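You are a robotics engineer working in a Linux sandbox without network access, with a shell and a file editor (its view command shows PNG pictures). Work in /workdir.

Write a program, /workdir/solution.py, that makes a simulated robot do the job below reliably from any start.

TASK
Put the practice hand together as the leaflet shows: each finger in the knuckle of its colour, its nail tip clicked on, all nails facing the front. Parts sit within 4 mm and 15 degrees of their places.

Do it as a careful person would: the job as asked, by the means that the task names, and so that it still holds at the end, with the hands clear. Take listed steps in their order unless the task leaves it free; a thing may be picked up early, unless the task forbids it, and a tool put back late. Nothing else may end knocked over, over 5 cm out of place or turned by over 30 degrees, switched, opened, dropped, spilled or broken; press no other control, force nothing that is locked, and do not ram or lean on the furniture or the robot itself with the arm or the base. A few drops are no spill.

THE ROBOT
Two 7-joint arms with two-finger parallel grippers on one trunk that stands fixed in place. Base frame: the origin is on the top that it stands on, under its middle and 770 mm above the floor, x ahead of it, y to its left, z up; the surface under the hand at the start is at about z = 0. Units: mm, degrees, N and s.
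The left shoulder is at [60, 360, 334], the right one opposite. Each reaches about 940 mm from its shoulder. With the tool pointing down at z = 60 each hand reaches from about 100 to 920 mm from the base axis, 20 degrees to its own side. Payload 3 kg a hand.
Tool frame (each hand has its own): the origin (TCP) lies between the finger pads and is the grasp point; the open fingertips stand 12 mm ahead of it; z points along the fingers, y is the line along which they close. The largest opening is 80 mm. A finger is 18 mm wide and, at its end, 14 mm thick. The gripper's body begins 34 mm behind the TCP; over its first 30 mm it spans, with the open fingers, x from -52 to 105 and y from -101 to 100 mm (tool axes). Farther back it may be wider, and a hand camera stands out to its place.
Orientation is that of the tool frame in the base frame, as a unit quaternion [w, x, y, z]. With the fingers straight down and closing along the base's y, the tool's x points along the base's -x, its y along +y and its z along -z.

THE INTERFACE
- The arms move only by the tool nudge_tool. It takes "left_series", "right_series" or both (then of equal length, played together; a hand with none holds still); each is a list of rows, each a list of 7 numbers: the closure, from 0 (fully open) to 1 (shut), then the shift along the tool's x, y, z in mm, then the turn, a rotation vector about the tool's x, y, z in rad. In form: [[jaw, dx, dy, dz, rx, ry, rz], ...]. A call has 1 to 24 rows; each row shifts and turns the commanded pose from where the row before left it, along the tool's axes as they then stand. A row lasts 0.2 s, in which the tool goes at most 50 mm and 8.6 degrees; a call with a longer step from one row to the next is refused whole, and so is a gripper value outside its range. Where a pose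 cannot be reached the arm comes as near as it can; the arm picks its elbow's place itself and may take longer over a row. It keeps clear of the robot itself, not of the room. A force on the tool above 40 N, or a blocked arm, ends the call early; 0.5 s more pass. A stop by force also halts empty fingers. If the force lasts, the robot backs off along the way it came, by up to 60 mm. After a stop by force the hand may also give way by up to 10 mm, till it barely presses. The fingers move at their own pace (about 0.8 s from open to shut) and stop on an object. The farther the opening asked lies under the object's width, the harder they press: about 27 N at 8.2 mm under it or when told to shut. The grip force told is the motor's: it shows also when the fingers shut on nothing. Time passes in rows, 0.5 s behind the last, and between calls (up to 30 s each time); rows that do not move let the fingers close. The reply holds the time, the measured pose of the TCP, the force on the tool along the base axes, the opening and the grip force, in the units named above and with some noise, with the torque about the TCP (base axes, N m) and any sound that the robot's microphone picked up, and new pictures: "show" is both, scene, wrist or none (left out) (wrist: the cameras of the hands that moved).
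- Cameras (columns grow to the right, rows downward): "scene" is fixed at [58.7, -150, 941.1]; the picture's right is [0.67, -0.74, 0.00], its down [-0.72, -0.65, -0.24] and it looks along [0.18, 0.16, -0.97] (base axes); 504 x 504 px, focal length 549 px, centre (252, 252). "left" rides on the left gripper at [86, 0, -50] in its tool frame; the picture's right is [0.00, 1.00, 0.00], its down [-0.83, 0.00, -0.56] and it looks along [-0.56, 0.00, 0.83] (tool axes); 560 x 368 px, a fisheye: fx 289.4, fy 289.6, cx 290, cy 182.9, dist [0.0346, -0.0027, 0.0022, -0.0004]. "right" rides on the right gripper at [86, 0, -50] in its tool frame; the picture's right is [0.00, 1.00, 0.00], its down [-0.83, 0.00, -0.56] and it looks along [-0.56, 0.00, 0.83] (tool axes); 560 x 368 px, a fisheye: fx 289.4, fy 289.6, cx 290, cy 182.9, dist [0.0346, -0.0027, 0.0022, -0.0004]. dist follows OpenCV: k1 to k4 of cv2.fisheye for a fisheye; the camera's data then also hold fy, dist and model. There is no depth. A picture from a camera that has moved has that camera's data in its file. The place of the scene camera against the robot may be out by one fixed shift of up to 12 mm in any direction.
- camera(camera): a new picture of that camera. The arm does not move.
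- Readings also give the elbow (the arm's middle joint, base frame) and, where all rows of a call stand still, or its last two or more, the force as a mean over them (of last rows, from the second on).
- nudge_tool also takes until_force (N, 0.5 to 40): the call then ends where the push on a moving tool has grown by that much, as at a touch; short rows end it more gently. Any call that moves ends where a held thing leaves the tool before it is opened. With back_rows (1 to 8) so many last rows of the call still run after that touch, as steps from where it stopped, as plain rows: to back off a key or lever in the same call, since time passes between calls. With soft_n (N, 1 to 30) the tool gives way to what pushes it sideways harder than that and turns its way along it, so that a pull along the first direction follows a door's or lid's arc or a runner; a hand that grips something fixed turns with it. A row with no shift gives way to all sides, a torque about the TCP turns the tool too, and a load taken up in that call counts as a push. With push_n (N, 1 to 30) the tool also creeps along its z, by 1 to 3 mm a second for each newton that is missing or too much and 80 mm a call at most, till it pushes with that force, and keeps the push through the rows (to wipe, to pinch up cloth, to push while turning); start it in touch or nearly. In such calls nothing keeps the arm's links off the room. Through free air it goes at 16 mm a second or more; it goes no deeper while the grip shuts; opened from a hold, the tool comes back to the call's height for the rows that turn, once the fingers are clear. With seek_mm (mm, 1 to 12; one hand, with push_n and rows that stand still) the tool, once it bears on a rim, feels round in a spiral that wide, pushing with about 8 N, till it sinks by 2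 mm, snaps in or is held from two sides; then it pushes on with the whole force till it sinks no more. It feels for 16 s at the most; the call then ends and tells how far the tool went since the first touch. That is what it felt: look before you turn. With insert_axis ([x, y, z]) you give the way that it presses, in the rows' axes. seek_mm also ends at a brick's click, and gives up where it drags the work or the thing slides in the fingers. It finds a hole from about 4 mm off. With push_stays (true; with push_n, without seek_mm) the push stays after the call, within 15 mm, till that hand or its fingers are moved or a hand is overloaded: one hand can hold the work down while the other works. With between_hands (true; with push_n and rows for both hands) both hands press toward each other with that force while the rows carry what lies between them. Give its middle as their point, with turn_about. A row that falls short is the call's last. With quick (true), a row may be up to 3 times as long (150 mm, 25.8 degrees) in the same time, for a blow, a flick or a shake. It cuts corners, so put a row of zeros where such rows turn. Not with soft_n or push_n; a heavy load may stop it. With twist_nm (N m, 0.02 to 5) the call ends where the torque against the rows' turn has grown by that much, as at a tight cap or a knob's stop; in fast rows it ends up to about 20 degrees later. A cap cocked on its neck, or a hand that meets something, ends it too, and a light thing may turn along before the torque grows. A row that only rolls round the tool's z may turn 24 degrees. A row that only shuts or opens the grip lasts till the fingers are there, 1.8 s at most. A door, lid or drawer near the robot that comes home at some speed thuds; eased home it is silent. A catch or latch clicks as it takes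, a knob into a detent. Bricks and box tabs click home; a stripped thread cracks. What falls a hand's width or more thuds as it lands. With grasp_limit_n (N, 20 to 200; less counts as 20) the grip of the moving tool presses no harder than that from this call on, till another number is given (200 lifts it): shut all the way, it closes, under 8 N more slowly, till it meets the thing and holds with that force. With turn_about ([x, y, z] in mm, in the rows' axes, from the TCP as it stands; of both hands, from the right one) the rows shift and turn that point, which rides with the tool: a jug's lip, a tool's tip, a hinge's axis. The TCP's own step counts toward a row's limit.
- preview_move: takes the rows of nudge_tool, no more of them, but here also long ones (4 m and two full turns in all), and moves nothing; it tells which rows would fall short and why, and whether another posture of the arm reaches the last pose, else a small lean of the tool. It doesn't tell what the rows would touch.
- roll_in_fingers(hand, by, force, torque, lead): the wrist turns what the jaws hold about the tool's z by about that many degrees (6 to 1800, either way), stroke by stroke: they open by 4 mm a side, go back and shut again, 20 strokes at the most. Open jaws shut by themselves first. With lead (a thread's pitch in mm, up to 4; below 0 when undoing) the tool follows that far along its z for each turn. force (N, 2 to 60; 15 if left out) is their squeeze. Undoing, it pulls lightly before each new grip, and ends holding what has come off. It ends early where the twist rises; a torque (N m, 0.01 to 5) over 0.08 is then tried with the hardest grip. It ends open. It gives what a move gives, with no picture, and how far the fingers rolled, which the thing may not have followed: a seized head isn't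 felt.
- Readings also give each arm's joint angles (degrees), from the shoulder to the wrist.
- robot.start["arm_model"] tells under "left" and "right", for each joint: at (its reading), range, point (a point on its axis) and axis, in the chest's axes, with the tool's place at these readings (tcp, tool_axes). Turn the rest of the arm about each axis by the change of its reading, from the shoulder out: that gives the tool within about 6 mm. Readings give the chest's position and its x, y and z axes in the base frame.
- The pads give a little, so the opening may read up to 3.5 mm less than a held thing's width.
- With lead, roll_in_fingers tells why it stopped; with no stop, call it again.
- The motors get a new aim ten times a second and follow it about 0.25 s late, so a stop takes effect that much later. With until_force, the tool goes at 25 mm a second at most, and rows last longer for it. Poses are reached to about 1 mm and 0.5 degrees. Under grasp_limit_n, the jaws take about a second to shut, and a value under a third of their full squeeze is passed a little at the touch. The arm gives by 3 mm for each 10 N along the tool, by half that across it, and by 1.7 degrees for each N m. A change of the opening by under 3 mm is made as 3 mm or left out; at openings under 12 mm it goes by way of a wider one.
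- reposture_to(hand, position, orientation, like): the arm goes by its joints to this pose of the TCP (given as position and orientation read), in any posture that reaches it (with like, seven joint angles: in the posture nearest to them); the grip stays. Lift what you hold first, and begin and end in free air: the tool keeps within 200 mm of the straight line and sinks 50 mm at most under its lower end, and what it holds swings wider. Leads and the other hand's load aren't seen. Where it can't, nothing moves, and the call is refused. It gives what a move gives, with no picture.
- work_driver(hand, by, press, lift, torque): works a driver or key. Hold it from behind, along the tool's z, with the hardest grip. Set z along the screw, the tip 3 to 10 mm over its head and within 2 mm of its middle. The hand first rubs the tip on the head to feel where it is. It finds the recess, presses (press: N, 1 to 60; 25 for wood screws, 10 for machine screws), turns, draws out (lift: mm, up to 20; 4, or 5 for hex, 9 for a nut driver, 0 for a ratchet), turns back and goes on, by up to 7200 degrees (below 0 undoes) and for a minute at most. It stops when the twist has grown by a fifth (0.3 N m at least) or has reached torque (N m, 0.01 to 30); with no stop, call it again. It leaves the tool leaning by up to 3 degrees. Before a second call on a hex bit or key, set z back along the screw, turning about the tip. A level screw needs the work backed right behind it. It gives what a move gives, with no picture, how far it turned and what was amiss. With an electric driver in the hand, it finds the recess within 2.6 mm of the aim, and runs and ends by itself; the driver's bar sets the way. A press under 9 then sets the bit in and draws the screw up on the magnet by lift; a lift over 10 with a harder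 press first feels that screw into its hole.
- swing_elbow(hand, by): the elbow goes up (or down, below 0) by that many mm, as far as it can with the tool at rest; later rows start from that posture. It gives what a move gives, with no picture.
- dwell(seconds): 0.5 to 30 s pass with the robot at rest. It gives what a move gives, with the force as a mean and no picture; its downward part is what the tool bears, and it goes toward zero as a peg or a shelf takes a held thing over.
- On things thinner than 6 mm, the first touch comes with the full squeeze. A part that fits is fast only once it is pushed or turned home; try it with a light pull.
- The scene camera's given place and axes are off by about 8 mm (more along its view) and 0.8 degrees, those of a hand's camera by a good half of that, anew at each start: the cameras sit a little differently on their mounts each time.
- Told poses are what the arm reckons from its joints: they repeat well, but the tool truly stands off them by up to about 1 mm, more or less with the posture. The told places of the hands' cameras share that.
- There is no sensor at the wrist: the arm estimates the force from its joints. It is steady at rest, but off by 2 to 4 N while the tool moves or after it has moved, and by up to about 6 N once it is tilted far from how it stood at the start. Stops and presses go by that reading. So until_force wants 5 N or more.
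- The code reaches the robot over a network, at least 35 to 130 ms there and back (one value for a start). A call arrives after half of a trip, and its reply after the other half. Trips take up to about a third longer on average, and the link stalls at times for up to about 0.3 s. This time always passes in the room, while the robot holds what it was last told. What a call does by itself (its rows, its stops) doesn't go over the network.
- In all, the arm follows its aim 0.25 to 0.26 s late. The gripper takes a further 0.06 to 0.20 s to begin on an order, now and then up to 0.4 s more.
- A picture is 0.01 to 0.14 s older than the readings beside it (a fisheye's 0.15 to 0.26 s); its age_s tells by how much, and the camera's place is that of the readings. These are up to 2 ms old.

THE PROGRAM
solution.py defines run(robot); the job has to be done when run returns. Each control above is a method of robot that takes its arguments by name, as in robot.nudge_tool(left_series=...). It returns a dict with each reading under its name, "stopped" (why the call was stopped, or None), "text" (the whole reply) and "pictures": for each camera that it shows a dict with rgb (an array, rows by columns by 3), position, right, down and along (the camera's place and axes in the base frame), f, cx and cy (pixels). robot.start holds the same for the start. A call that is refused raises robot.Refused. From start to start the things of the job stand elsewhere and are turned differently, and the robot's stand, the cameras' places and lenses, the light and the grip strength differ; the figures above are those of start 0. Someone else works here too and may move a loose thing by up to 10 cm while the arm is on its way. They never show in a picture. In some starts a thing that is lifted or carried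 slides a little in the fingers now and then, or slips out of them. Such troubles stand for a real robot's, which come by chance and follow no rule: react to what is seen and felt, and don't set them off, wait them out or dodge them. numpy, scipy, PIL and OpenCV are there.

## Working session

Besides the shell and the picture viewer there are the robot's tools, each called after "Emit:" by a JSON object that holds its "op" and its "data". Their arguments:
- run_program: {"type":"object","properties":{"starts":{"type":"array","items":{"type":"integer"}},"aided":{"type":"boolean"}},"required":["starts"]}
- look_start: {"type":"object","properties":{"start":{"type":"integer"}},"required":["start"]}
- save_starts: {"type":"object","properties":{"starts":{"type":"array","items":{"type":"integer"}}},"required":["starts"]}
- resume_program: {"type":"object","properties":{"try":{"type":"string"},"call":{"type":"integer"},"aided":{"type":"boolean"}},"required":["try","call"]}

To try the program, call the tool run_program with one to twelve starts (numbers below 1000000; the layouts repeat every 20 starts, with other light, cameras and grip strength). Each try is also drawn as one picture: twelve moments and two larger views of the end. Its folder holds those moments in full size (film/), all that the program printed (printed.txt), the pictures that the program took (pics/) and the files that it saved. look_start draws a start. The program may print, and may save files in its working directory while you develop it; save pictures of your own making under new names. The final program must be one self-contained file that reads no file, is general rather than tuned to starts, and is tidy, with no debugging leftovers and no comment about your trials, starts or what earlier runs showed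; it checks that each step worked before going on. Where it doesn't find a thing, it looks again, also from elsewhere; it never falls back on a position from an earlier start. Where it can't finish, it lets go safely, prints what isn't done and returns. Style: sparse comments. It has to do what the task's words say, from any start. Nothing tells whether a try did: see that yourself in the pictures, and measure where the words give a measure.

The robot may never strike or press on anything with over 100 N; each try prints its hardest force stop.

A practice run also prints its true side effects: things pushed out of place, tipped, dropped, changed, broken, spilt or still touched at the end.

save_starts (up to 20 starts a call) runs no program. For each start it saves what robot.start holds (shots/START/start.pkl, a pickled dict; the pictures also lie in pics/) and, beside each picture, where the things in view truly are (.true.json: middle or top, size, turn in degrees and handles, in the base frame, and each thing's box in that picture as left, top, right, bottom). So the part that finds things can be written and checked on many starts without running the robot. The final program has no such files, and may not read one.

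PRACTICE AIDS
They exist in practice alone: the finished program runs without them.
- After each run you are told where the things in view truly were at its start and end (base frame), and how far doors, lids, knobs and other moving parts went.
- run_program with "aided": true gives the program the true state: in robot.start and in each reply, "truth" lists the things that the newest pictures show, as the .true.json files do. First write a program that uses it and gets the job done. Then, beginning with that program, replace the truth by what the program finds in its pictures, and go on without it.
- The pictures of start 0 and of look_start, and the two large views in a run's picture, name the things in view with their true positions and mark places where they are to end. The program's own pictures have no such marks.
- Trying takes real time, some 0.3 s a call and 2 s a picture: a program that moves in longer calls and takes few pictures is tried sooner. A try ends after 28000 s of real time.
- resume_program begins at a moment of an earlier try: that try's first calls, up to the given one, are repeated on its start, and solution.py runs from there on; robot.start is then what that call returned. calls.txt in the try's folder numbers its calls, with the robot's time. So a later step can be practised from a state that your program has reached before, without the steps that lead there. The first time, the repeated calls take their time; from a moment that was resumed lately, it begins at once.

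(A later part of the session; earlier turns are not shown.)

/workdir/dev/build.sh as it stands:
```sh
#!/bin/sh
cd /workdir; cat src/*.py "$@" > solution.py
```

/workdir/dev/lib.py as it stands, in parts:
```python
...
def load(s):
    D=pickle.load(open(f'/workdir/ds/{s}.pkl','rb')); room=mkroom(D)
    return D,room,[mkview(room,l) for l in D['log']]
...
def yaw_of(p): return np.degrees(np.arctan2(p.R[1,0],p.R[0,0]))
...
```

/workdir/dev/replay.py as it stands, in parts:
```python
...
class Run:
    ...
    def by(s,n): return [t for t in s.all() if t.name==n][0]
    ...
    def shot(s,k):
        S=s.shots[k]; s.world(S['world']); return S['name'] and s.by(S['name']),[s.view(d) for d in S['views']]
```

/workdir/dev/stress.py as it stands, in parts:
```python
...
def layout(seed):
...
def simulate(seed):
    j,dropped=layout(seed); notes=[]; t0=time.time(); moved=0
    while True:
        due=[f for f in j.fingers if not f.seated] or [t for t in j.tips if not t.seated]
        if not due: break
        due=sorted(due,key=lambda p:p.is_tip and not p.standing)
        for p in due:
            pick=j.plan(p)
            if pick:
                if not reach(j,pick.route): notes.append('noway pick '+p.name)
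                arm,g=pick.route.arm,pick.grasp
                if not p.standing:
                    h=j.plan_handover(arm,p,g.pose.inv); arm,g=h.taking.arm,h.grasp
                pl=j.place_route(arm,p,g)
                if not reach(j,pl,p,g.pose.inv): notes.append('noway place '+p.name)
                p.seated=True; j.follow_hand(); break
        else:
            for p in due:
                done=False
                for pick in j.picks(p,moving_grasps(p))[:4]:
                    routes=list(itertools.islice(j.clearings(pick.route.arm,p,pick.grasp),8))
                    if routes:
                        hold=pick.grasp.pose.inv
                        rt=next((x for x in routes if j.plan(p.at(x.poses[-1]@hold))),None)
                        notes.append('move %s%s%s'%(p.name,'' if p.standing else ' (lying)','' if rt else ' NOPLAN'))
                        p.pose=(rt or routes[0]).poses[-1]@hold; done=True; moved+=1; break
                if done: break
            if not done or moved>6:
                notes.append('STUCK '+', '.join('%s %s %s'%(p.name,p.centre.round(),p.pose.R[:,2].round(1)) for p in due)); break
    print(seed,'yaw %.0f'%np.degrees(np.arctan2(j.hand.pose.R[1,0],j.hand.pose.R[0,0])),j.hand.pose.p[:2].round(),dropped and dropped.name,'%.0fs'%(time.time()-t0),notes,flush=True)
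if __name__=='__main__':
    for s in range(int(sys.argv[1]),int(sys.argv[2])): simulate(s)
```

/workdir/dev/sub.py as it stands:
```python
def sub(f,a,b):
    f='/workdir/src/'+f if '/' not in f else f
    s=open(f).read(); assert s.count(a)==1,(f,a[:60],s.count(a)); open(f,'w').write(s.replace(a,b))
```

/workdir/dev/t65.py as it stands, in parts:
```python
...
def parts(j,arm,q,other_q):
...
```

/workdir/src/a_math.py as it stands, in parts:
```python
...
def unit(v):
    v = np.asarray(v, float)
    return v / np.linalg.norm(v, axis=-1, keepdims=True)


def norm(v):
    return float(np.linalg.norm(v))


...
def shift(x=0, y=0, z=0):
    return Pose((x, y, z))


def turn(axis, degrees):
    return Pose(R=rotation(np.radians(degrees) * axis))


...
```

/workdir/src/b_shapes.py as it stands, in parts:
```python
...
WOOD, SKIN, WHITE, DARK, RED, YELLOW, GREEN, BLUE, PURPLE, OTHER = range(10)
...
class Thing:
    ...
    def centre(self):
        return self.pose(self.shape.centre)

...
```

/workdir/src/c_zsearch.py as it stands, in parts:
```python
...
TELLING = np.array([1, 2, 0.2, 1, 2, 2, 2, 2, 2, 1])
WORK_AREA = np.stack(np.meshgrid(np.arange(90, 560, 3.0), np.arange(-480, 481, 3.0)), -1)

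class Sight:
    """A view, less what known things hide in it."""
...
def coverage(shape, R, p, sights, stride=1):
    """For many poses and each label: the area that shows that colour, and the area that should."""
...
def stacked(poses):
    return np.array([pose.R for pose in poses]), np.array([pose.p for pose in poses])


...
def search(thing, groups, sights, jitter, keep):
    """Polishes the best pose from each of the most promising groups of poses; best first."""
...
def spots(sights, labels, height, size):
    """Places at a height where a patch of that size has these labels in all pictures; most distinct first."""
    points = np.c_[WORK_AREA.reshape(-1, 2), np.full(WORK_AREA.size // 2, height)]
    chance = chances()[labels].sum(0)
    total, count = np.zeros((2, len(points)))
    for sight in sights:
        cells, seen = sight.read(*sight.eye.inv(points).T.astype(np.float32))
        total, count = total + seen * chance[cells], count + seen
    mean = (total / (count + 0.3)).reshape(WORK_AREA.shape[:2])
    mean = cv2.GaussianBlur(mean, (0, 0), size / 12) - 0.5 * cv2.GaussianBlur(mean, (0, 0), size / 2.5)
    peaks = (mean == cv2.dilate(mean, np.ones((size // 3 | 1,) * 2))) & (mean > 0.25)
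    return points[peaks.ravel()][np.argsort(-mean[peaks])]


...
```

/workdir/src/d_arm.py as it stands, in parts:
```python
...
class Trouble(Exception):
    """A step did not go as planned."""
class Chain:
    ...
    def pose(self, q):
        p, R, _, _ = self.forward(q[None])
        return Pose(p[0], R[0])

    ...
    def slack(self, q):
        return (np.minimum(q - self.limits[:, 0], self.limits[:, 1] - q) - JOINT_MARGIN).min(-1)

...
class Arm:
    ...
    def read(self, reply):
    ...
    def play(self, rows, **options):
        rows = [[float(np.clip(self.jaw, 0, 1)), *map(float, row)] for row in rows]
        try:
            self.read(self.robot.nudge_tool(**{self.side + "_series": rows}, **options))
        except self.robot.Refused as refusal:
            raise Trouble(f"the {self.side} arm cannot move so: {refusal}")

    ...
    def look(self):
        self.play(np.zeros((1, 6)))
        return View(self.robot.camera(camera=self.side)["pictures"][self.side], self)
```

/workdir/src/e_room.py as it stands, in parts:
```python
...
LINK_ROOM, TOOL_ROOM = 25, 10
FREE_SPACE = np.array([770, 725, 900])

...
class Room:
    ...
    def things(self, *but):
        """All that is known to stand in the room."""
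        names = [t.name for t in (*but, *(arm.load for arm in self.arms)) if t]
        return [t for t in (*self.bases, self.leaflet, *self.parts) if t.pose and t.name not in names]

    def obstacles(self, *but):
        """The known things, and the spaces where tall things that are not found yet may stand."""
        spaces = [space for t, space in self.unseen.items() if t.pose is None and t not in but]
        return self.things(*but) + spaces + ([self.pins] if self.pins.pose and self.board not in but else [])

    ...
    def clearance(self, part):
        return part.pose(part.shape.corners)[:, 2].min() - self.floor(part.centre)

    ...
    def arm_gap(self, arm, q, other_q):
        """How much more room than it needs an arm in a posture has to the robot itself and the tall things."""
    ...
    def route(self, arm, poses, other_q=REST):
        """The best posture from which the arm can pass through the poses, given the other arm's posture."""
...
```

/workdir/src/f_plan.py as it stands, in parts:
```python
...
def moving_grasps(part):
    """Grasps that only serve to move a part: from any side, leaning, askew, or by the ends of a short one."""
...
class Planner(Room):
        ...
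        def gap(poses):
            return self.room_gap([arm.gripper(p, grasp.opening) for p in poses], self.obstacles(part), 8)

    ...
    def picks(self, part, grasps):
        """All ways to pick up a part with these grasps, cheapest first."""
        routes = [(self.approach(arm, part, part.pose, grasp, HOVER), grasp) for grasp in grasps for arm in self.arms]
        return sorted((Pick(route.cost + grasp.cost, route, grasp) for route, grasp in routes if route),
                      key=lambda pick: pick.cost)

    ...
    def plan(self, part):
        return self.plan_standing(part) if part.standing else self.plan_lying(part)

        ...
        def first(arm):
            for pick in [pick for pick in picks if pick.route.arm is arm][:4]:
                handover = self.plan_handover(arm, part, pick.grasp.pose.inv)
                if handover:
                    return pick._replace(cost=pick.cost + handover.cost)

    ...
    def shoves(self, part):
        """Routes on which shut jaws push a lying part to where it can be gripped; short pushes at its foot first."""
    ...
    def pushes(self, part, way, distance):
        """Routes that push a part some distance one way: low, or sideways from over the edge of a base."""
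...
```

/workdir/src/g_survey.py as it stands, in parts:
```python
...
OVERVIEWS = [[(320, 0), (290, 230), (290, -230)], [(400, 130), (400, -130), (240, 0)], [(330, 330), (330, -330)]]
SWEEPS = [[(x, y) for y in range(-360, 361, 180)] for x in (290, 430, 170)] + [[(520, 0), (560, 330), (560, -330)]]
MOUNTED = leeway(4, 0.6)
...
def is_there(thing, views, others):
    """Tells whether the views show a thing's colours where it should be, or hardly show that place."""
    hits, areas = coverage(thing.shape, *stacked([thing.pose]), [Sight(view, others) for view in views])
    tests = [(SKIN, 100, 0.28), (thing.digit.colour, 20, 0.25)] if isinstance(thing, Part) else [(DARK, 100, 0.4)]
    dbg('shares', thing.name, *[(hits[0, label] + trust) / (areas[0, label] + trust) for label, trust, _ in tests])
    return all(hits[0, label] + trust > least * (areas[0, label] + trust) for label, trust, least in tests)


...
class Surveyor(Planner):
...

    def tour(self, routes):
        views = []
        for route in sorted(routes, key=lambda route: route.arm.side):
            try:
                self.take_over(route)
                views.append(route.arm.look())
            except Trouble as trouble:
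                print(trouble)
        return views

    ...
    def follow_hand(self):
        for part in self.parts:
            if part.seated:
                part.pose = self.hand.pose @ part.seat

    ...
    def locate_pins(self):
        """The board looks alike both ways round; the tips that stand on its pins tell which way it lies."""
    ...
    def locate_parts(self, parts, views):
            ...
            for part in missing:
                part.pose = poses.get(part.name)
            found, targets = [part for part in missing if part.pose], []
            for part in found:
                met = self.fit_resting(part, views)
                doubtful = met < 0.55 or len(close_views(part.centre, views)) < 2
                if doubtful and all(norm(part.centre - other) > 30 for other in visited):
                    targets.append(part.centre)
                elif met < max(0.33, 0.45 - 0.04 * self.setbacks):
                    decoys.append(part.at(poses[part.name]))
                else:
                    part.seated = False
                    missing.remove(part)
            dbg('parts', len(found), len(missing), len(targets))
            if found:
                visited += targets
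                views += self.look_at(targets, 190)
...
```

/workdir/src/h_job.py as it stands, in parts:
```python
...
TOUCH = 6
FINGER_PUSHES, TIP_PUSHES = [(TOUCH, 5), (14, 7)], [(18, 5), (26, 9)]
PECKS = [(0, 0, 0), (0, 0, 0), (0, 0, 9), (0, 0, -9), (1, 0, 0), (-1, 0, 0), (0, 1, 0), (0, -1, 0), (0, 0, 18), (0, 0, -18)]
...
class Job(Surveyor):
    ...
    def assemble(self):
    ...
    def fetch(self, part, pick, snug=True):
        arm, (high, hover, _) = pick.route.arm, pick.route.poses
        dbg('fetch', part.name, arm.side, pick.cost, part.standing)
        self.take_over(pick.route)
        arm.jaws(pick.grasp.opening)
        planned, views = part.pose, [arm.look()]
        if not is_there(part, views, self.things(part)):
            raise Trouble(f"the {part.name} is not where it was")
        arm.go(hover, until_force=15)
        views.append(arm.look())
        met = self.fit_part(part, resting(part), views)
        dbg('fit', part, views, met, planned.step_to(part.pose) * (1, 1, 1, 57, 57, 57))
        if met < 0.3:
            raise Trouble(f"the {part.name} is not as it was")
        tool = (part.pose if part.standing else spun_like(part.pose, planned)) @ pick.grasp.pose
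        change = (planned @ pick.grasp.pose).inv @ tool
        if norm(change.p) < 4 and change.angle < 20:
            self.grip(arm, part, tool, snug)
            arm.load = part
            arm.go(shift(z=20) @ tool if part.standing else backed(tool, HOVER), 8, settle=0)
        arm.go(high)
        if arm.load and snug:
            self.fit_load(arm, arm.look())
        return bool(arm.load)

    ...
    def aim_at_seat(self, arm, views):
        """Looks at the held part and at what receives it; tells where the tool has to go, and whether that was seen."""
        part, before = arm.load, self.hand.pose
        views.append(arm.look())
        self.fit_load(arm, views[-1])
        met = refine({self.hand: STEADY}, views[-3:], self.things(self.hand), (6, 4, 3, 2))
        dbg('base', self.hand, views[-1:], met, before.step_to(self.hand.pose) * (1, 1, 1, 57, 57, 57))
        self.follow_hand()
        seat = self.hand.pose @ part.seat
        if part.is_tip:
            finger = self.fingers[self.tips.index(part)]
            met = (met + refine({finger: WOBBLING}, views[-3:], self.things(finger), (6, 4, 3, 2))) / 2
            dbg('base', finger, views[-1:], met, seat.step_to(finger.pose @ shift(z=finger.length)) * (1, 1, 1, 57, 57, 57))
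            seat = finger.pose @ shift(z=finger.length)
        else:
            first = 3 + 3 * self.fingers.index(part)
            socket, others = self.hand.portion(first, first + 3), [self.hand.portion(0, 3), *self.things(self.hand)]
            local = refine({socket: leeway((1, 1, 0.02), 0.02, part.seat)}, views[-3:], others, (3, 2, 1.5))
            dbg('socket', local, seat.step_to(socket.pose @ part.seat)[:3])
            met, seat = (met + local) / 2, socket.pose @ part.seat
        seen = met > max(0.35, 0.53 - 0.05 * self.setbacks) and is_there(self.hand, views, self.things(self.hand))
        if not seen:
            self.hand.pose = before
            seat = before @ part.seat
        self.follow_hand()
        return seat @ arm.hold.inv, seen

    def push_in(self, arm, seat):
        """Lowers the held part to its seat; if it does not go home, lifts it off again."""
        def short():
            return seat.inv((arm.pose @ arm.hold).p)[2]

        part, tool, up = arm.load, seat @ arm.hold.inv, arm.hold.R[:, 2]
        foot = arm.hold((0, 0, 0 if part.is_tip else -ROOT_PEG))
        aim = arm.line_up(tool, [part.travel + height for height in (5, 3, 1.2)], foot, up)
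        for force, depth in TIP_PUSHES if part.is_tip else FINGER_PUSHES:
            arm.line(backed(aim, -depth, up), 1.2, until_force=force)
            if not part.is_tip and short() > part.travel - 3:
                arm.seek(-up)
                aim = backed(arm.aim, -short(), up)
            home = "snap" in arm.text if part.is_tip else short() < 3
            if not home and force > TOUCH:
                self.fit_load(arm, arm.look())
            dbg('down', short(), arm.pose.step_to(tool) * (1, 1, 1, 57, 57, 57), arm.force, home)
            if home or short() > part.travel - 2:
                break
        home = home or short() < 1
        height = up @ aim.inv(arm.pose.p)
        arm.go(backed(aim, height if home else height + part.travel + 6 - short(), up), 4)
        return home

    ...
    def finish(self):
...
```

```bash
cd /workdir; grep -E "shove|confirm|fetch| grip |set down|trouble|!" runs/040_start75/log.txt | sed 's/  */ /g' | cut -c1-170
```

```text
c0 t0 r123 shove ring nail tip left [ 267.49 -147.16 16.71] [ 291.48 -147.74 16.71] [ 0.01 0.5 -0.87]
c19 t1082 r146 confirm ring nail tip 0.64 [ 324. -147. 9.]
c19 t1082 r148 fetch ring nail tip left 3.30 False
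c30 t1105 r161 grip 9.30 [0.41 0.18 1.21] [ 0.1 -1.5 3.4]
c32 t1109 r168 set down ring nail tip [440.71 152.59 20.36]
c52 t1158 r197 confirm ring nail tip 0.64 [435. 147. 9.]
c52 t1158 r201 fetch ring nail tip right 4.74 False
c66 t1190 r214 grip -1.00 [ 0.04 -0. 0.06] [-0.7 -1.4 0. ]
c85 t1219 r238 grip 0.00 [-0.4 0.54 -0.18] [ 1.4 0.4 -1.1]
c107 t1249 r269 !nudge_tool ['heard: snap']
```

```bash
cd /workdir/dev; python3 - <<'EOF'
s=open('stress.py').read()
s=s.replace('''            if not done or moved>6:''','''            for p in [] if done else due:
                rt=not p.standing and next(j.shoves(p),None)
                if rt:
                    d=rt.poses[3].p-rt.poses[2].p; p.pose=shift(*(d-4*unit(d)))@p.pose; p.pose=shift(z=-j.clearance(p))@p.pose
                    notes.append('shove %s %.0f z%.0f'%(p.name,norm(d)-4,rt.poses[2].p[2])); done=True; moved+=1; break
            if not done or moved>6:''')
s=s.replace('''    for s in range(int(sys.argv[1]),int(sys.argv[2])): simulate(s)''','''    for s in (map(int,sys.argv[1].split(',')) if len(sys.argv)==2 else range(int(sys.argv[1]),int(sys.argv[2]))): simulate(s)''')
open('stress.py','w').write(s)
EOF
(timeout 560 python3 stress.py 1,29,5,24,23,53 > /tmp/s1.txt 2>&1 &) ; timeout 560 python3 stress.py 46,48,64,67 > /tmp/s2.txt 2>&1; sleep 20; cat /tmp/s1.txt /tmp/s2.txt
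```

```text
1 yaw 14 [231.  18.] ring finger 35s ['move middle nail tip', 'move thumb nail tip']
29 yaw 7 [234.   0.] index nail tip 22s ['move index nail tip (lying)']
46 yaw -82 [329. -30.] ring finger 72s ['shove thumb finger 20 z14', 'move thumb finger (lying)']
48 yaw 5 [271.   7.] middle finger 34s ['move middle finger (lying)']
64 yaw -156 [334.   2.] None 17s []
67 yaw 5 [274. -27.] None 13s []
```

```bash
cd /workdir; cat /tmp/s1.txt; python3 - <<'EOF'
import glob,re,numpy as np
out=[]
for f in sorted(glob.glob('runs/03[348]*/log.txt')):
    L=open(f).read().split('\n'); last=None
    for i,l in enumerate(L):
        if ' fetch ' in l: last='fetch'; sh=[]
        if ' handover ' in l: last='handover'
        if ' shares ' in l and last=='fetch': sh=l.split()[-2:]
        m=re.search(r'fit#(\d+) (.*?) (\d\.\d\d) \[(.*)\]',l)
        if m and last=='fetch':
            d=np.array(m[4].split(),float); nxt=' '.join(x for x in L[i+1:i+8] if 'trouble' in x)[20:80]
            out.append((float(m[3]),f[5:16],m[1],m[2],d[:3].round(1),sh,nxt)); last=None
out.sort(key=lambda o:o[0])
print(len(out),np.percentile([o[0] for o in out],[1,5,25,50]))
for o in out[:14]: print(*o)
print('largest shifts'); 
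for o in sorted(out,key=lambda o:-np.linalg.norm(o[4]))[:6]: print(*o)
EOF
```

```text
1 yaw 14 [231.  18.] ring finger 35s ['move middle nail tip', 'move thumb nail tip']
29 yaw 7 [234.   0.] index nail tip 22s ['move index nail tip (lying)']
324 [0.5623 0.6415 0.76   0.81  ]
0.31 038_start68 73 ring nail tip [ 1.9  0.2 -1. ] ['0.91', '0.95'] le#74 the ring nail tip is not well between the jaws @ assem
0.46 038_start64 32 little finger [-0.3 -2.2 -0.8] ['0.68', '0.71'] le#33 the little finger is not well between the jaws @ assem
0.53 034_start57 38 thumb finger [-0.5 -0.4 -0. ] ['0.66', '0.91'] 
0.56 034_start57 37 thumb finger [-0.2 -0.7 -0.9] ['0.71', '0.88'] 
0.57 034_start52 37 thumb finger [ 0.2 -0.1 -0.6] ['0.73', '0.98'] 
0.57 038_start77 37 thumb finger [ 0.2 -0.  -0.7] ['0.69', '0.94'] 
0.59 034_start55 19 index finger [-1.5  1.1  0.9] ['0.82', '0.63'] 
0.6 034_start52 19 index finger [-2.2  1.1  1.1] ['0.79', '0.57'] 
0.61 033_start40 19 index finger [-1.2  1.3  0.2] ['0.70', '0.60'] 
0.61 033_start41 37 thumb finger [ 0.5  1.1 -0.7] ['0.69', '0.94'] 
0.61 033_start50 19 index finger [-2.7 -0.4  1.4] ['0.83', '0.57'] 
0.62 033_start48 45 thumb finger [-0.7 -1.1 -0.1] ['0.71', '0.93'] 
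0.63 033_start42 37 thumb finger [-0.3  1.4 -1.3] ['0.61', '0.98'] 
0.63 033_start48 19 index finger [-1.3  1.1  0.4] ['0.82', '0.55'] 
largest shifts
0.68 038_start67 19 index finger [-3.7  1.   1.7] ['0.77', '0.56'] 
0.72 033_start41 19 index finger [-2.9  0.8  1.4] ['0.90', '0.58'] 
0.67 038_start65 19 index finger [-2.6  1.   1.8] ['0.87', '0.56'] le#20 the right arm was stopped: out of reach @ assemble:155
0.61 033_start50 19 index finger [-2.7 -0.4  1.4] ['0.83', '0.57'] 
0.7 033_start42 19 index finger [-2.4  1.1  1.2] ['0.81', '0.57'] 
0.71 034_start56 19 index finger [-2.5  1.1  0.9] ['0.86', '0.58'] 
```

```bash
cd /workdir; grep -A14 "fetch index finger" runs/038_start65/log.txt | head -18 | sed 's/  */ /g' | cut -c1-220; grep -B6 -A1 "trouble" runs/038_start71/log.txt | sed 's/  */ /g' | cut -c1-220
```

```text
c152 t256 r299 fetch index finger right 0.70 True
c156 t261 r305 shares index finger 0.87 0.56
c159 t270 r313 fit#19 index finger 0.67 [-2.55 0.99 1.75 1.11 1.55 -1.75]
c160 t271 r313 step [ 1.76 4.87 28.4 -0.26 -0.04 0.54] [1.83 4.72]
c161 t272 r314 step [ 0.78 2.67 23.37 -0.42 -0. 0.54] [0.81 2.5 ]
c162 t275 r315 trouble#20 the right arm was stopped: out of reach @ assemble:1555 step:1581 fetch:1605 grip:1614 go:924
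c166 t280 r318 swing [ 44. -7. -23. 110. -0. 67. -104.] [-14. -21. -27. -4. 0. 18. 74.]
c167 t283 r320 swung [-2. 0. 2. 0. 0. 0. -0.]
c167 t283 r320 swing [ 30. -28. -50. 106. 0. 85. -30.] [-12. -21. -29. -4. 0. 18. 74.]
c168 t285 r322 swung [-2. 1. 1. 0. 1. -0. -1.]
c168 t285 r323 swing [ 43. -20. -26. 122. 1. 62. -108.] [ 12. 8. 25. 17. 2. -24. -79.]
c169 t289 r325 swung [-1. 0. 1. 0. 0. -0. -0.]
c169 t289 r325 swing [ 54. -12. -0. 139. 2. 38. -187.] [ 12. 8. 25. 16. 2. -24. -79.]
c170 t292 r326 swung [ 1. -0. -1. 0. -0. -0. 0.]
c172 t292 r329 swing [ 50. -17. 1. 140. -18. 55. -90.] [ -6. -5. 2. 1. -20. 17. 98.]
--
c239 t403 r458 fetch index finger left 1.64 True
c240 t407 r460 swing [ 50. 4. -24. 93. 8. 73. 33.] [-20. -32. -26. 13. -8. 12. -63.]
c167 t260 r289 step [ 0.08 -0.33 16.42 -0.25 0.05 -0.05] [ 0.12 -0.16]
c168 t261 r289 step [ 0.05 -0.34 15.01 -0.25 0.05 -0.05] [ 0.08 -0.16]
c170 t281 r313 down -0.58 [-1.24 -3.58 -0.55 -0.38 -0.71 -1.17] [-1.1 3.9 5.7] True
c175 t285 r318 seated#27 index finger
c175 t285 r318 shares index finger 0.65 0.56
c176 t286 r320 fetch little finger right 0.86 True
c177 t292 r324 trouble#28 the right arm was stopped: out of reach @ assemble:1555 step:1581 fetch:1591 take_over:1157 travel:1086 go:924
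c187 t312 r340 swing [ 50. -6. -24. 104. 8. 73. 31.] [-20. -22. -26. 2. -8. 12. -61.]
```

```bash
cd /workdir; grep -B3 -A8 "fetch index finger" runs/038_start65/log.txt | head -9 | sed 's/  */ /g' | cut -c1-220; sed -n '153,163p' runs/038_start65/calls.txt; cd dev; cat > t100.py <<'EOF'
from t65 import *
for n,k in (('038_start65',19),('038_start65',20),('038_start71',27),('038_start71',28)):
    r=Run(n); j=r.job; r.shot(k); arm=j.arms[1]; o=j.arms[0]
    W=r.shots[k]['world']['arms'][1]
    print(n,k,np.degrees(arm.q).round(),arm.pose.p.round(1),W['aim'][0].round(1),arm.pose.R[:,2],arm.pose.R[:,0],'gap %.0f slack %.2f'%(j.arm_gap(arm,arm.q,o.q),arm.chain.slack(arm.q)),'\n     ',parts(j,arm,arm.q,o.q),'\n   other',np.degrees(o.q).round())
    if k==27:
        p=r.by('little finger'); pk=j.plan(p); print([x.p for x in pk.route.poses],np.degrees(pk.route.q).round())
EOF
python3 t100.py
```

```text
c146 t250 r290 down -0.38 [ 1.84 0.27 -0.38 0.39 -0.17 -0.82] [ 2.7 -3.9 8.8] True
c151 t255 r297 seated#18 ring finger
c151 t255 r297 shares ring finger 0.54 0.61
c152 t256 r299 fetch index finger right 0.70 True
c156 t261 r305 shares index finger 0.87 0.56
c159 t270 r313 fit#19 index finger 0.67 [-2.55 0.99 1.75 1.11 1.55 -1.75]
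c160 t271 r313 step [ 1.76 4.87 28.4 -0.26 -0.04 0.54] [1.83 4.72]
c161 t272 r314 step [ 0.78 2.67 23.37 -0.42 -0. 0.54] [0.81 2.5 ]
c162 t275 r315 trouble#20 the right arm was stopped: out of reach @ assemble:1555 step:1581 fetch:1605 grip:1614 go:924
153 259.3 s nudge_tool
154 260.3 s nudge_tool
155 261.1 s nudge_tool
156 261.1 s camera
157 269.3 s nudge_tool
158 270.1 s nudge_tool
159 270.1 s camera
160 271.3 s nudge_tool
161 272.3 s nudge_tool
162 274.9 s nudge_tool
163 276.6 s nudge_tool
038_start65 19 [  57.   30.    6.  116.   -2.   35. -178.] [335.6 175.8  94.5] [340.5 175.   97.1] [-0.02  0.01 -1.  ] [0.47 0.89 0.  ] gap 85 slack 0.36 
      link 14-4 154 post 9-15 168 grip 2 [ 60. 360. 135.  98.] 133 at [  25. -103.  -70.] own 118 
   other [ 32. -29. -51. 106.  -1.  85. -29.]
038_start65 20 [  59.   34.    3.  116.   -3.   29. -176.] [338.5 177.2  60.1] [338.5 177.2  60.1] [ 0.01  0.03 -1.  ] [0.5  0.87 0.03] gap 57 slack 0.40 
      link 9-34 160 post 9-15 160 grip 2 [ 60. 360. 135.  98.] 133 at [  25. -103.  -70.] own 118 
   other [ 32. -29. -51. 106.  -1.  85. -29.]
038_start71 27 [  52.    2.    4.  137.    2.   49. -168.] [318.2  33.3 200.9] [319.  35. 204.] [-0.08 -0.09 -0.99] [ 0.72  0.68 -0.12] gap 78 slack 0.54 
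      link 13-31 189 post 13-12 189 grip 20 [ 40.   0. 120.  35.] 218 at [-14. -98. -33.] own 101 
   other [ 32. -29. -51. 106.  -1.  85. -29.]
[array([233.08, 211.39, 269.72]), array([233.08, 211.39,  86.3 ]), array([233.14, 211.58,  50.3 ])] [ 73.  12.   0. 113.   0.  55. -10.]
038_start71 28 [ 63.  12.  11. 113.  -2.  56.  -9.] [230.  209.1 264.6] [230.  209.1 264.6] [-0.01 -0.01 -1.  ] [-0.11 -0.99  0.01] gap 44 slack 0.98 
      link 18-4 107 post 13-14 134 grip 4 [ 30. 311. 334.  66.] 54 at [-25. 103. -70.] own 120 
   other [ 32. -29. -51. 106.  -1.  85. -29.]
```

```bash
cd /workdir/dev; cat /tmp/s1.txt; cat > t101.py <<'EOF'
import pickle,glob,numpy as np,collections
from scipy.spatial.transform import Rotation
by=collections.defaultdict(list); big=[]
for f in sorted(glob.glob('/workdir/runs/038*/data.pkl')):
    D=pickle.load(open(f,'rb'))
    for k,S in enumerate(D['shots']):
        if not S['views'] or S['tag']=='survey': continue
        a=S['world']['arms'][S['views'][-1]['side']=='right']
        d=np.linalg.norm(a['aim'][0]-a['pose'][0]); ang=np.degrees(Rotation.from_matrix(a['aim'][1].T@a['pose'][1]).magnitude())
        by[S['tag']].append((d,ang))
        if d>2: big.append((f[18:25],k,S['tag'],S['name'][:8],round(d,1),round(ang,1)))
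for t,v in by.items(): print(t,len(v),np.percentile(v,[50,75,90,97],axis=0).round(2).T)
print(len(big)); print(big[:70])
EOF
python3 t101.py
```

```text
1 yaw 14 [231.  18.] ring finger 35s ['move middle nail tip', 'move thumb nail tip']
29 yaw 7 [234.   0.] index nail tip 22s ['move index nail tip (lying)']
fit 136 [[0.55 0.8  1.1  2.27]
 [0.2  0.27 0.3  0.38]]
load 467 [[0.66 0.94 1.21 1.7 ]
 [0.23 0.28 0.35 0.4 ]]
base 492 [[0.63 0.91 1.2  1.64]
 [0.23 0.29 0.35 0.41]]
seated 98 [[0.74 1.12 1.82 3.76]
 [0.22 0.29 0.35 0.76]]
31
[('start60', 58, 'fit', 'little n', np.float64(2.3), np.float64(0.1)), ('start60', 59, 'load', 'little n', np.float64(2.2), np.float64(0.1)), ('start63', 27, 'seated', 'index fi', np.float64(4.0), np.float64(0.6)), ('start63', 28, 'fit', 'little f', np.float64(2.7), np.float64(0.6)), ('start63', 29, 'load', 'little f', np.float64(3.9), np.float64(0.9)), ('start63', 30, 'load', 'little f', np.float64(5.5), np.float64(0.6)), ('start63', 31, 'base', 'practice', np.float64(5.5), np.float64(0.6)), ('start63', 32, 'load', 'little f', np.float64(4.7), np.float64(0.9)), ('start63', 33, 'base', 'practice', np.float64(4.7), np.float64(0.9)), ('start63', 34, 'load', 'little f', np.float64(4.6), np.float64(1.0)), ('start63', 35, 'base', 'practice', np.float64(4.6), np.float64(1.0)), ('start63', 36, 'seated', 'little f', np.float64(3.9), np.float64(0.9)), ('start63', 38, 'load', 'thumb fi', np.float64(2.6), np.float64(0.9)), ('start65', 18, 'seated', 'ring fin', np.float64(4.6), np.float64(1.0)), ('start65', 19, 'fit', 'index fi', np.float64(5.6), np.float64(1.0)), ('start65', 36, 'load', 'little f', np.float64(2.2), np.float64(0.2)), ('start65', 37, 'base', 'practice', np.float64(2.2), np.float64(0.2)), ('start65', 41, 'fit', 'thumb fi', np.float64(2.6),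 np.float64(0.2)), ('start65', 52, 'seated', 'thumb fi', np.float64(3.0), np.float64(0.1)), ('start71', 27, 'seated', 'index fi', np.float64(3.6), np.float64(1.4)), ('start74', 18, 'seated', 'ring fin', np.float64(3.7), np.float64(0.7)), ('start74', 28, 'fit', 'little f', np.float64(2.4), np.float64(0.3)), ('start74', 29, 'load', 'little f', np.float64(2.3), np.float64(0.1)), ('start77', 75, 'load', 'little n', np.float64(2.0), np.float64(0.2)), ('start77', 76, 'base', 'practice', np.float64(2.0), np.float64(0.2)), ('start77', 77, 'base', 'little f', np.float64(2.0), np.float64(0.2)), ('start77', 81, 'load', 'little n', np.float64(2.0), np.float64(0.2)), ('start77', 82, 'base', 'practice', np.float64(2.0), np.float64(0.2)), ('start77', 83, 'base', 'little f', np.float64(2.0), np.float64(0.2)), ('start77', 84, 'seated', 'little n', np.float64(2.6), np.float64(0.3)), ('start77', 86, 'load', 'index na', np.float64(2.0), np.float64(0.3))]
```

```bash
cd /workdir; python3 - <<'EOF'
import glob,re
n=0
for f in sorted(glob.glob('runs/03[3-8]*/log.txt')):
    L=open(f).read().split('\n'); prev=None; name=None
    T=[float(l.split()[1]) for l in open(f.replace('log.txt','calls.txt')) if l[0].isdigit()]
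    for l in L:
        m=re.match(r'c(\d+) t(\d+)',l)
        if not m: continue
        c=int(m[1])
        if ' load#' in l: name=' '.join(l.split()[4:6])
        if ' down ' in l and 'finger' in name and 'set down' not in l and prev:
            n+=1
            if c-prev>=2 and c<len(T): print(f[5:16],name,c,[round(T[i]-T[i-1],1) for i in range(prev,c)],re.sub(' +',' ',l.split('down')[1]))
        prev=c if ' step ' in l or ' down ' in l else None if ' load#' in l else prev
print(n)
EOF
```

```text
033_start41 little finger 216 [1.4, 18.2]  -0.81 [ 1.45 -1.3 -0.82 -0.21 0.03 -1.32] [-1. -1.5 5.8] True
033_start41 thumb finger 274 [1.3, 4.1]  -1.11 [ 1.61 -0.11 -1.11 0.19 0.06 -0.05] [-1.3 -0.4 -0.3] True
033_start43 ring finger 131 [1.5, 18.0]  -0.60 [-1.1 -1.95 -0.57 -0.37 -0.11 1.05] [ 4.1 -6.4 9.1] True
033_start43 thumb finger 237 [1.6, 14.1]  -4.15 [ 5.22 -5.84 -4.08 -0.42 -0.12 1.18] [0.2 1. 1.1] True
033_start45 middle finger 112 [1.4, 17.2]  11.75 [-1.78 0.91 11.74 -0.39 -0.14 -0.27] [-2.4 3.1 4.5] False
033_start45 middle finger 124 [1.4, 4.1]  -0.26 [ 1.89 1.81 -0.02 -0.14 1.49 0.67] [-1.3 -1.5 0.2] True
033_start45 little finger 234 [1.5, 18.0]  -0.32 [-0.69 -2.35 -0.31 -0.15 -0.57 0.01] [2.9 2.6 6.3] True
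033_start48 little finger 214 [1.3, 18.4]  -0.59 [-0.43 2.43 -0.58 -0.02 0.41 0.23] [0.4 2.3 5.3] True
033_start50 middle finger 101 [1.6, 2.7]  0.23 [-0.13 -0.25 0.22 -0. 0.22 -0.27] [0.5 1.4 1.4] True
033_start51 index finger 171 [1.7, 17.8]  -1.79 [-2.85 2.03 -1.79 0.08 -0.05 -0.75] [-3.3 -5.7 8.8] True
033_start51 thumb finger 244 [1.3, 3.1]  -0.08 [ 0.5 0.35 -0.08 0.45 -0.14 -0.09] [0.6 0.9 0.8] True
034_start52 little finger 210 [1.3, 18.0]  -0.71 [ 2.5 1.35 -0.7 -0.1 -0.1 -0.67] [-4.7 -4.3 12.2] True
034_start53 thumb finger 243 [1.8, 2.6]  0.14 [ 0.75 -0.07 0.15 -0.18 -0.27 0.03] [1. 0.6 0.6] True
034_start54 ring finger 134 [1.5, 2.6]  0.46 [ 0.61 0.85 0.46 0.51 -0.22 0.01] [-0.9 -0.7 0.3] True
034_start54 little finger 210 [1.5, 18.0]  -0.56 [-0.63 2.12 -0.56 -0.02 0.15 -1.39] [-7.2 0.4 10. ] True
034_start55 little finger 219 [1.3, 18.6]  -0.02 [ 0.04 -1.41 -0.02 -0.19 0.09 0.23] [ 0.4 -7.9 7.1] True
034_start57 thumb finger 311 [1.4, 15.1]  -5.21 [ 7.25 1.03 -5.48 0.28 0.03 1.03] [-0.8 0.4 1.9] True
034_start59 little finger 214 [1.4, 18.5]  -0.89 [ 2.49 -0.71 -0.87 -0.1 -0.02 0.52] [-3.6 -0.8 6.1] True
034_start59 thumb finger 282 [1.3, 6.5]  5.45 [-2.56 0.25 5.43 0.43 -0.12 -0. ] [-0.3 -0.3 0.9] FalseTraceback (most recent call last):
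  File "<stdin>", line 11, in <module>
TypeError: argument of type 'NoneType' is not iterable
```

```bash
cd /workdir/dev; cat > /tmp/p.py <<'EOF'
from sub import sub
sub('h_job.py','[(TOUCH, 5), (14, 7)]','[(TOUCH, 5), (12, 7), (14, 7)]')
sub('h_job.py','''            if not part.is_tip and short() > part.travel - 3:
''','''            firm = force > TOUCH
            if firm and not part.is_tip and short() > part.travel - 3:
''')
sub('h_job.py','''            if not home and force > TOUCH:
''','''            if firm and not home:
''')
sub('h_job.py','''            if home or short() > part.travel - 2:
''','''            if home or firm and short() > part.travel - 2:
''')
sub('d_arm.py','''        self.play(np.zeros((1, 6)))
        return View''','''        self.play(np.zeros((1, 6)))
        if norm(self.pose.p - self.aim.p) > 1.5:
            self.aim = self.pose
        return View''')
sub('h_job.py','''        if met < 0.3:
            raise Trouble(f"the {part.name} is not as it was")''','''        if met < self.enough(0.5) or not is_there(part, views[1:], self.things(part)):
            raise Trouble(f"the {part.name} is not as it was")''')
sub('h_job.py','met > max(0.35, 0.53 - 0.05 * self.setbacks)','met > self.enough(0.53)')
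sub('g_survey.py','met < max(0.33, 0.45 - 0.04 * self.setbacks)','met < self.enough(0.45)')
sub('g_survey.py','''    def tour(self, routes):''','''    def enough(self, met):
        """The share of edges that a fit has to meet: as given at first, less after setbacks."""
        return max(0.33, met - 0.04 * self.setbacks)

    def tour(self, routes):''')
EOF
PYTHONPATH=. python3 /tmp/p.py
cat > t102.py <<'EOF'
from replay import *
out=[]
for d in sorted(glob.glob('/workdir/runs/038*'))+sorted(glob.glob('/workdir/runs/034*')):
    n=d.split('/')[-1]; r=Run(n); j=r.job
    for k,S in enumerate(r.shots):
        if S['tag']=='fit' and not any(a['load'] for a in S['world']['arms']):
            p,views=r.shot(k)
            hits,areas=coverage(p.shape,*stacked([p.pose]),[Sight(v,j.things(p)) for v in views[1:]])
            c=p.digit.colour
            out.append(((hits[0,SKIN]+100)/(areas[0,SKIN]+100),(hits[0,c]+20)/(areas[0,c]+20),n,k,p.name))
for key in (0,1):
    for o in sorted(out,key=lambda o:o[key])[:7]: print('%.2f %.2f'%o[:2],*o[2:])
    print()
print([o for o in out if (o[2],o[3]) in (('038_start68',73),('038_start64',32))])
EOF
python3 t102.py
```

```text
0.13 0.15 038_start64 32 little finger
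0.33 1.00 038_start68 73 ring nail tip
0.52 0.97 034_start52 37 thumb finger
0.52 0.62 038_start75 19 index finger
0.54 0.69 038_start64 19 index finger
0.56 0.98 038_start68 37 thumb finger
0.60 0.16 038_start67 19 index finger

0.13 0.15 038_start64 32 little finger
0.60 0.16 038_start67 19 index finger
0.88 0.19 038_start67 82 middle nail tip
0.86 0.22 038_start68 104 thumb nail tip
0.86 0.22 034_start54 102 thumb nail tip
0.77 0.24 034_start57 37 thumb finger
0.82 0.25 038_start74 19 index finger

[(np.float32(0.12762205), np.float32(0.14928396), '038_start64', 32, 'little finger'), (np.float32(0.3345032), np.float32(1.0), '038_start68', 73, 'ring nail tip')]
```

```bash
cd /workdir; ls shots 2>/dev/null | head -3; python3 - <<'EOF'
import glob,json,collections
seen=collections.defaultdict(set)
for f in glob.glob('shots/*/pics/*.true.json')+glob.glob('start0/pics/*.true.json'):
    d=json.load(open(f))
    for t in (d if isinstance(d,list) else d.get('things',[])):
        n=t.get('name')
        if not any(w in n for w in ('practice','nail','finger')): seen[n].add((f.split('/')[1],str([round(x) for x in t.get('middle',t.get('top'))]),str(t.get('size'))))
for n,v in seen.items(): print(n,len(v),sorted(v)[:8])
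EOF
```

```text
0
1
10Traceback (most recent call last):
  File "<stdin>", line 7, in <module>
TypeError: 'NoneType' object is not iterable
```

```bash
cd /workdir; python3 - <<'EOF'
import glob,json,collections
seen=collections.defaultdict(set)
for f in glob.glob('shots/*/pics/*.true.json')+glob.glob('start0/pics/*.true.json'):
    d=json.load(open(f))
    if isinstance(d,dict): d=next((v for v in d.values() if isinstance(v,list) and v and isinstance(v[0],dict)),[])
    for t in d or []:
        n=t.get('name')
        if not any(w in n for w in ('practice','nail','finger')): seen[n].add((f.split('/')[1],str([round(x) for x in t.get('middle',t.get('top'))]),str(t.get('size'))))
for n,v in seen.items(): print(n,len(v),sorted(v)[:8])
EOF
```

```text
Traceback (most recent call last):
  File "<stdin>", line 8, in <module>
TypeError: 'NoneType' object is not iterable
```

```bash
cd /workdir; ls shots/0/pics; head -c 600 shots/0/pics/*scene.true.json; echo; grep -ho "[a-z ]* middle \[[^]]*\]" runs/03*/printed.txt runs/03*/*.txt 2>/dev/null | grep -v "practice\|nail\|finger" | sort | uniq -c | sort -rn | head
```

```text
000_left.json
000_left.png
000_left.true.json
000_right.json
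000_right.png
000_right.true.json
000_scene.json
000_scene.png
000_scene.true.json
{"time_s": 0.0, "things": [{"name": "practice hand", "centre": [256.0, 20.0, 66.0], "size": [150.0, 110.0, 131.0], "yaw": -91.0, "tilt": 0, "foot_top_z": [0.0, 131.0], "box": [197, 187, 301, 287]}, {"name": "practice thumb", "centre": [354.0, 272.0, 29.0], "size": [21.0, 21.0, 48.0], "yaw": -91.0, "tilt": 0, "foot_top_z": [6.0, 53.0], "box": [175, 96, 188, 112]}, {"name": "practice index finger", "centre": [329.0, 164.0, 40.0], "size": [19.0, 19.0, 70.0], "yaw": -123.0, "tilt": 0, "foot_top_z": [6.0, 75.0], "box": [209, 137, 221, 157]}, {"name": "practice middle finger", "centre": [284.0, 260.
```

```bash
cd /workdir; python3 - <<'EOF'
import glob,json,collections
seen=collections.defaultdict(set)
for f in glob.glob('shots/*/pics/*.true.json'):
    for t in json.load(open(f))['things']:
        n=t.get('name')
        if not any(w in n for w in ('practice','nail','finger')): seen[n].add((f.split('/')[1],str(t.get('centre')),str(t.get('size'))))
for n,v in seen.items(): print(n,len(v),sorted(v)[:8])
EOF
cd dev; python3 t97.py 034_start57; cp ../v/a.png /tmp/o1.png; python3 t97.py 038_start75; python3 -c "
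import cv2,numpy as np
a,b=cv2.imread('/tmp/o1.png'),cv2.imread('/workdir/v/a.png'); cv2.imwrite('/workdir/v/a.png',cv2.resize(np.vstack([a[:560],b[:560]]),None,fx=0.8,fy=0.8,interpolation=cv2.INTER_AREA))"
```

```text
hair roller 3 [('16', '[300.0, -754.0, 133.0]', '[40.0, 40.0, 60.0]'), ('16', '[350.0, -754.0, 133.0]', '[40.0, 40.0, 60.0]'), ('8', '[350.0, -754.0, 133.0]', '[40.0, 40.0, 60.0]')]
```

View /workdir/v/a.png

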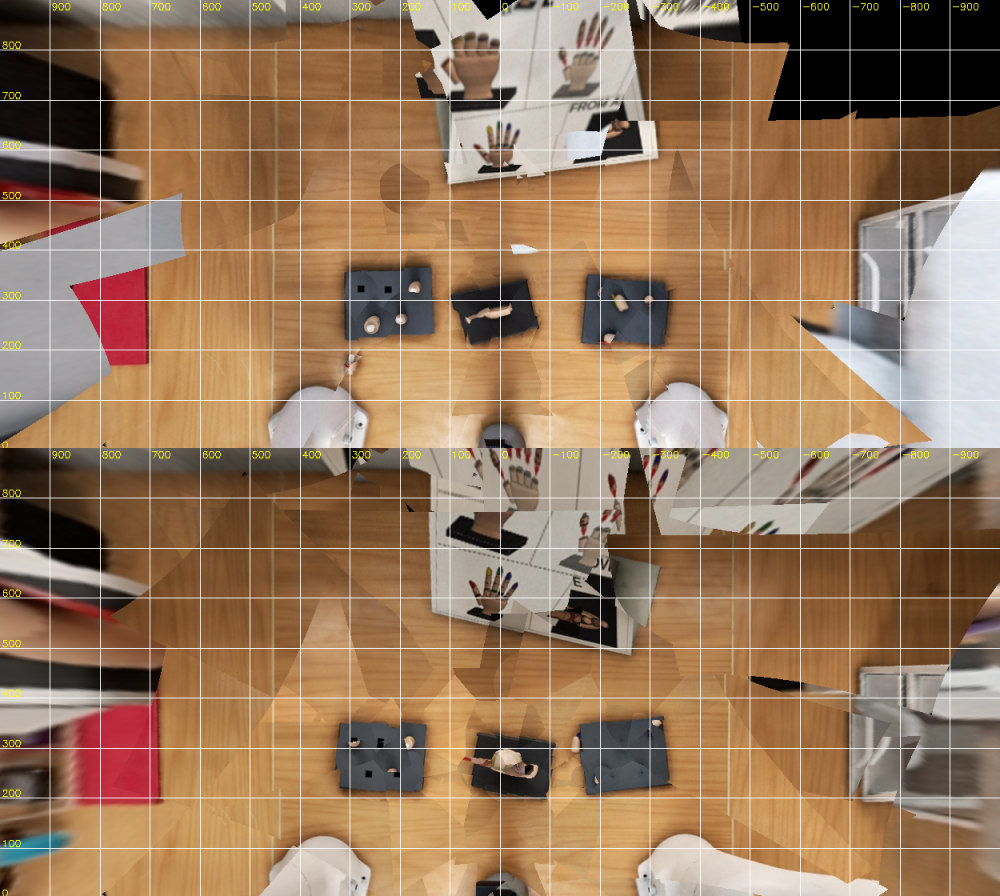

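```bash
cd /workdir/dev; cat > /tmp/p.py <<'EOF'
from sub import sub
sub('h_job.py',' or not is_there(part, views[1:], self.things(part)):',':')
sub('e_room.py','np.array([770, 725, 900])','np.array([770, 700, 900])')
sub('c_zsearch.py','np.arange(90, 560, 3.0), np.arange(-480, 481, 3.0)), -1)','np.arange(60, 660, 3.0), np.arange(-660, 661, 3.0)), -1)\nOUTSKIRTS = (np.abs(WORK_AREA - (325, 0)) > (235, 480)).any(-1)')
sub('c_zsearch.py','''    """Places at a height where a patch of that size has these labels in all pictures; most distinct first."""''','''    """Places at a height where a patch of that size has these labels in all pictures; the likeliest first."""''')
sub('c_zsearch.py','np.argsort(-mean[peaks])]','np.argsort(OUTSKIRTS[peaks] - mean[peaks])]')
sub('g_survey.py','''SWEEPS = [[(x, y) for y in range(-360, 361, 180)] for x in (290, 430, 170)] + [[(520, 0), (560, 330), (560, -330)]]''',
'''SWEEPS = [*([(x, y) for y in range(-360, 361, 180)] for x in (290, 430, 170)),
          [(x, y) for y in (540, -540) for x in (230, 450)], [(520, 0), (560, 330), (560, -330)]]''')
EOF
PYTHONPATH=. python3 /tmp/p.py; grep -E "trouble|slipped|left the tool|survey#|parts " ../runs/038_start64/log.txt | sed 's/  */ /g' | cut -c1-150 | tail -32
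```

```text
c71 t121 r133 parts 10 1 1
c85 t154 r157 parts 1 0 0
c85 t154 r157 survey#0 
c205 t327 r346 !reposture_to stopped (right hand): the held thing left the tool; the commanded pose is now the measured one ['heard: thud']
c205 t327 r346 trouble#30 the little finger slipped out @ assemble:1555 step:1571 insert:1690 take_over:1157 travel:1091 <genexpr>:1091 swing:946 read
c272 t435 r458 parts 7 2 2
c290 t473 r495 parts 2 0 0
c290 t473 r495 survey#31 
c307 t507 r530 trouble#33 the little finger is not well between the jaws @ assemble:1555 step:1581 fetch:1605 grip:1618
c383 t632 r645 parts 7 2 2
c410 t675 r686 parts 2 0 0
c410 t675 r686 survey#34 
c513 t861 r880 parts 1 0 0
c692 t1132 r1158 !nudge_tool stopped in row 6 (left hand): the held thing left the tool; the commanded pose is now the measured one ['heard: thud']
c692 t1132 r1158 trouble#96 the thumb nail tip slipped out @ assemble:1555 step:1581 fetch:1608 go:920 line:908 play:899 read:883
c765 t1260 r1260 parts 1 1 0
c765 t1260 r1261 parts 0 1 0
c814 t1342 r1327 parts 0 1 0
c862 t1407 r1384 parts 0 1 0
c908 t1474 r1442 parts 0 1 0
c939 t1525 r1481 parts 0 1 0
c939 t1525 r1481 survey#97 
c997 t1615 r1564 trouble#112 no part that is due can be found and reached @ assemble:1555 step:1586
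c1066 t1732 r1635 parts 0 1 0
c1120 t1822 r1692 parts 0 1 0
c1168 t1892 r1741 parts 0 1 0
c1209 t1957 r1787 parts 0 1 0
c1242 t2010 r1824 parts 0 1 0
c1242 t2010 r1824 survey#113 
c1242 t2010 r1824 trouble#114 no part that is due can be found and reached @ assemble:1555 step:1586
```

```bash
cd /workdir; cat > dev/e30.py <<'EOF'
FROM = ('038_start64', 96)
def SETUP(job):
    job.surveyed = False; job.locate_pins(); job.setbacks = 1
    job.work = lambda: (job.assemble(), job.finish())
EOF
sh dev/build.sh dev/dbg.py dev/e30.py; cd dev; cat > t103.py <<'EOF'
from stress import *
for seed in map(int,sys.argv[1].split(',')):
    j,d=layout(seed)
    print(seed,'hand',j.hand.pose.p[:2].round(),'%.0f'%yaw_of(j.hand.pose),'block',j.block.pose.p[:2].round(),'%.0f'%yaw_of(j.block.pose),d and d.name)
    p=j.fingers[4] if seed!=23 else d
    for f in j.parts: f.seated=f is not p and (not f.is_tip or p.is_tip)
    j.follow_hand()
    print(p.name,p.centre.round(),p.pose.R[:,2].round(2),[(t.name,round(t.gap(p),1)) for t in j.obstacles(p) if t.gap(p)<40])
    t=time.time(); print(len(j.picks(p,moving_grasps(p))),time.time()-t,flush=True)
    axis=unit(p.pose.R[:,2]*(1,1,0))
    for side in range(-135,181,45):
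        t=time.time(); way=turn(Z,side)(axis); rt=next(j.pushes(p,way,20),None); print('  ',side,way[:2],rt and (rt.arm.side,rt.poses[2].p.round()),'%.1f'%(time.time()-t),flush=True)
EOF
(timeout 500 python3 t103.py 5,24,23 > /tmp/s1.txt 2>&1 &)
```

```text
(no output)
```

Emit:
{"op": "resume_program", "data": {"try": "038_start64", "call": 692}}

```text
start 64: the program ran to its end; ended at 1755 s after 391 calls; force stops 0; side effects: none; picture: runs/041_start64/film.png
truly, at the start (base frame, mm): practice hand middle [335.0, 29.0, 66.0], turned -117.0 degrees; practice thumb middle [392.0, 302.0, 10.0], turned -83.0 degrees; practice index finger middle [317.0, 182.0, 40.0], turned -103.0 degrees; practice middle finger middle [243.0, 256.0, 45.0], turned -75.0 degrees; practice ring finger middle [311.0, 236.0, 42.0], turned -58.0 degrees; practice little finger middle [250.0, 200.0, 34.0], turned -93.0 degrees; red nail tip middle [228.0, -239.0, 31.0], turned -91.0 degrees; yellow nail tip middle [298.0, -250.0, 31.0], turned -66.0 degrees; green nail tip middle [253.0, -283.0, 21.0], turned -106.0 degrees; blue nail tip middle [284.0, -197.0, 31.0], turned -84.0 degrees; purple nail tip middle [311.0, -304.0, 31.0], turned -62.0 degrees; practice hand leaflet middle [616.0, -79.0, 133.0], turned -100.0 degrees; nail tip board middle [269.0, -257.0, 9.0], turned -76.0 degrees; finger block middle [281.0, 233.0, 10.0], turned -83.0 degrees
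truly, at the end (base frame, mm): practice hand middle [335.0, 29.0, 66.0], turned -117.0 degrees; practice thumb middle [367.0, 92.0, 98.0], turned -117.0 degrees; practice index finger middle [353.0, 64.0, 147.0], turned -117.0 degrees; practice middle finger middle [340.0, 39.0, 156.0], turned -119.0 degrees; practice ring finger middle [328.0, 15.0, 150.0], turned -117.0 degrees; practice little finger middle [315.0, -9.0, 133.0], turned -117.0 degrees; red nail tip middle [376.0, 110.0, 125.0], turned -117.0 degrees; yellow nail tip middle [355.0, 69.0, 191.0], turned -116.0 degrees; green nail tip middle [340.0, 39.0, 206.0], turned -118.0 degrees; blue nail tip middle [326.0, 12.0, 197.0], turned -114.0 degrees; purple nail tip middle [309.0, -19.0, 170.0], turned -116.0 degrees
truly, parts that move: make-up case lid turns from 0 (shut) to 100 (open) degrees: -0 at the start, -0 to -0 on the way, -0 at the end; cocoa matte eyeshadow palette lid turns from 0 (shut) to 115 (open) degrees: -0 at the start, -0 to -0 on the way, -0 at the end; white drawer unit middle drawer slides from 0 (shut) to 250 (open) mm: -0 at the start, -0 to -0 on the way, -0 at the end; white drawer unit top drawer slides from 0 (shut) to 250 (open) mm: 0 at the start, 0 to 0 on the way, 0 at the end; white drawer unit bottom drawer slides from 0 (shut) to 250 (open) mm: -0 at the start, -0 to -0 on the way, -0 at the end; sand satin eyeshadow palette lid turns from 0 (shut) to 115 (open) degrees: -0 at the start, -0 to -0 on the way, -0 at the end
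the practice hand is complete
```

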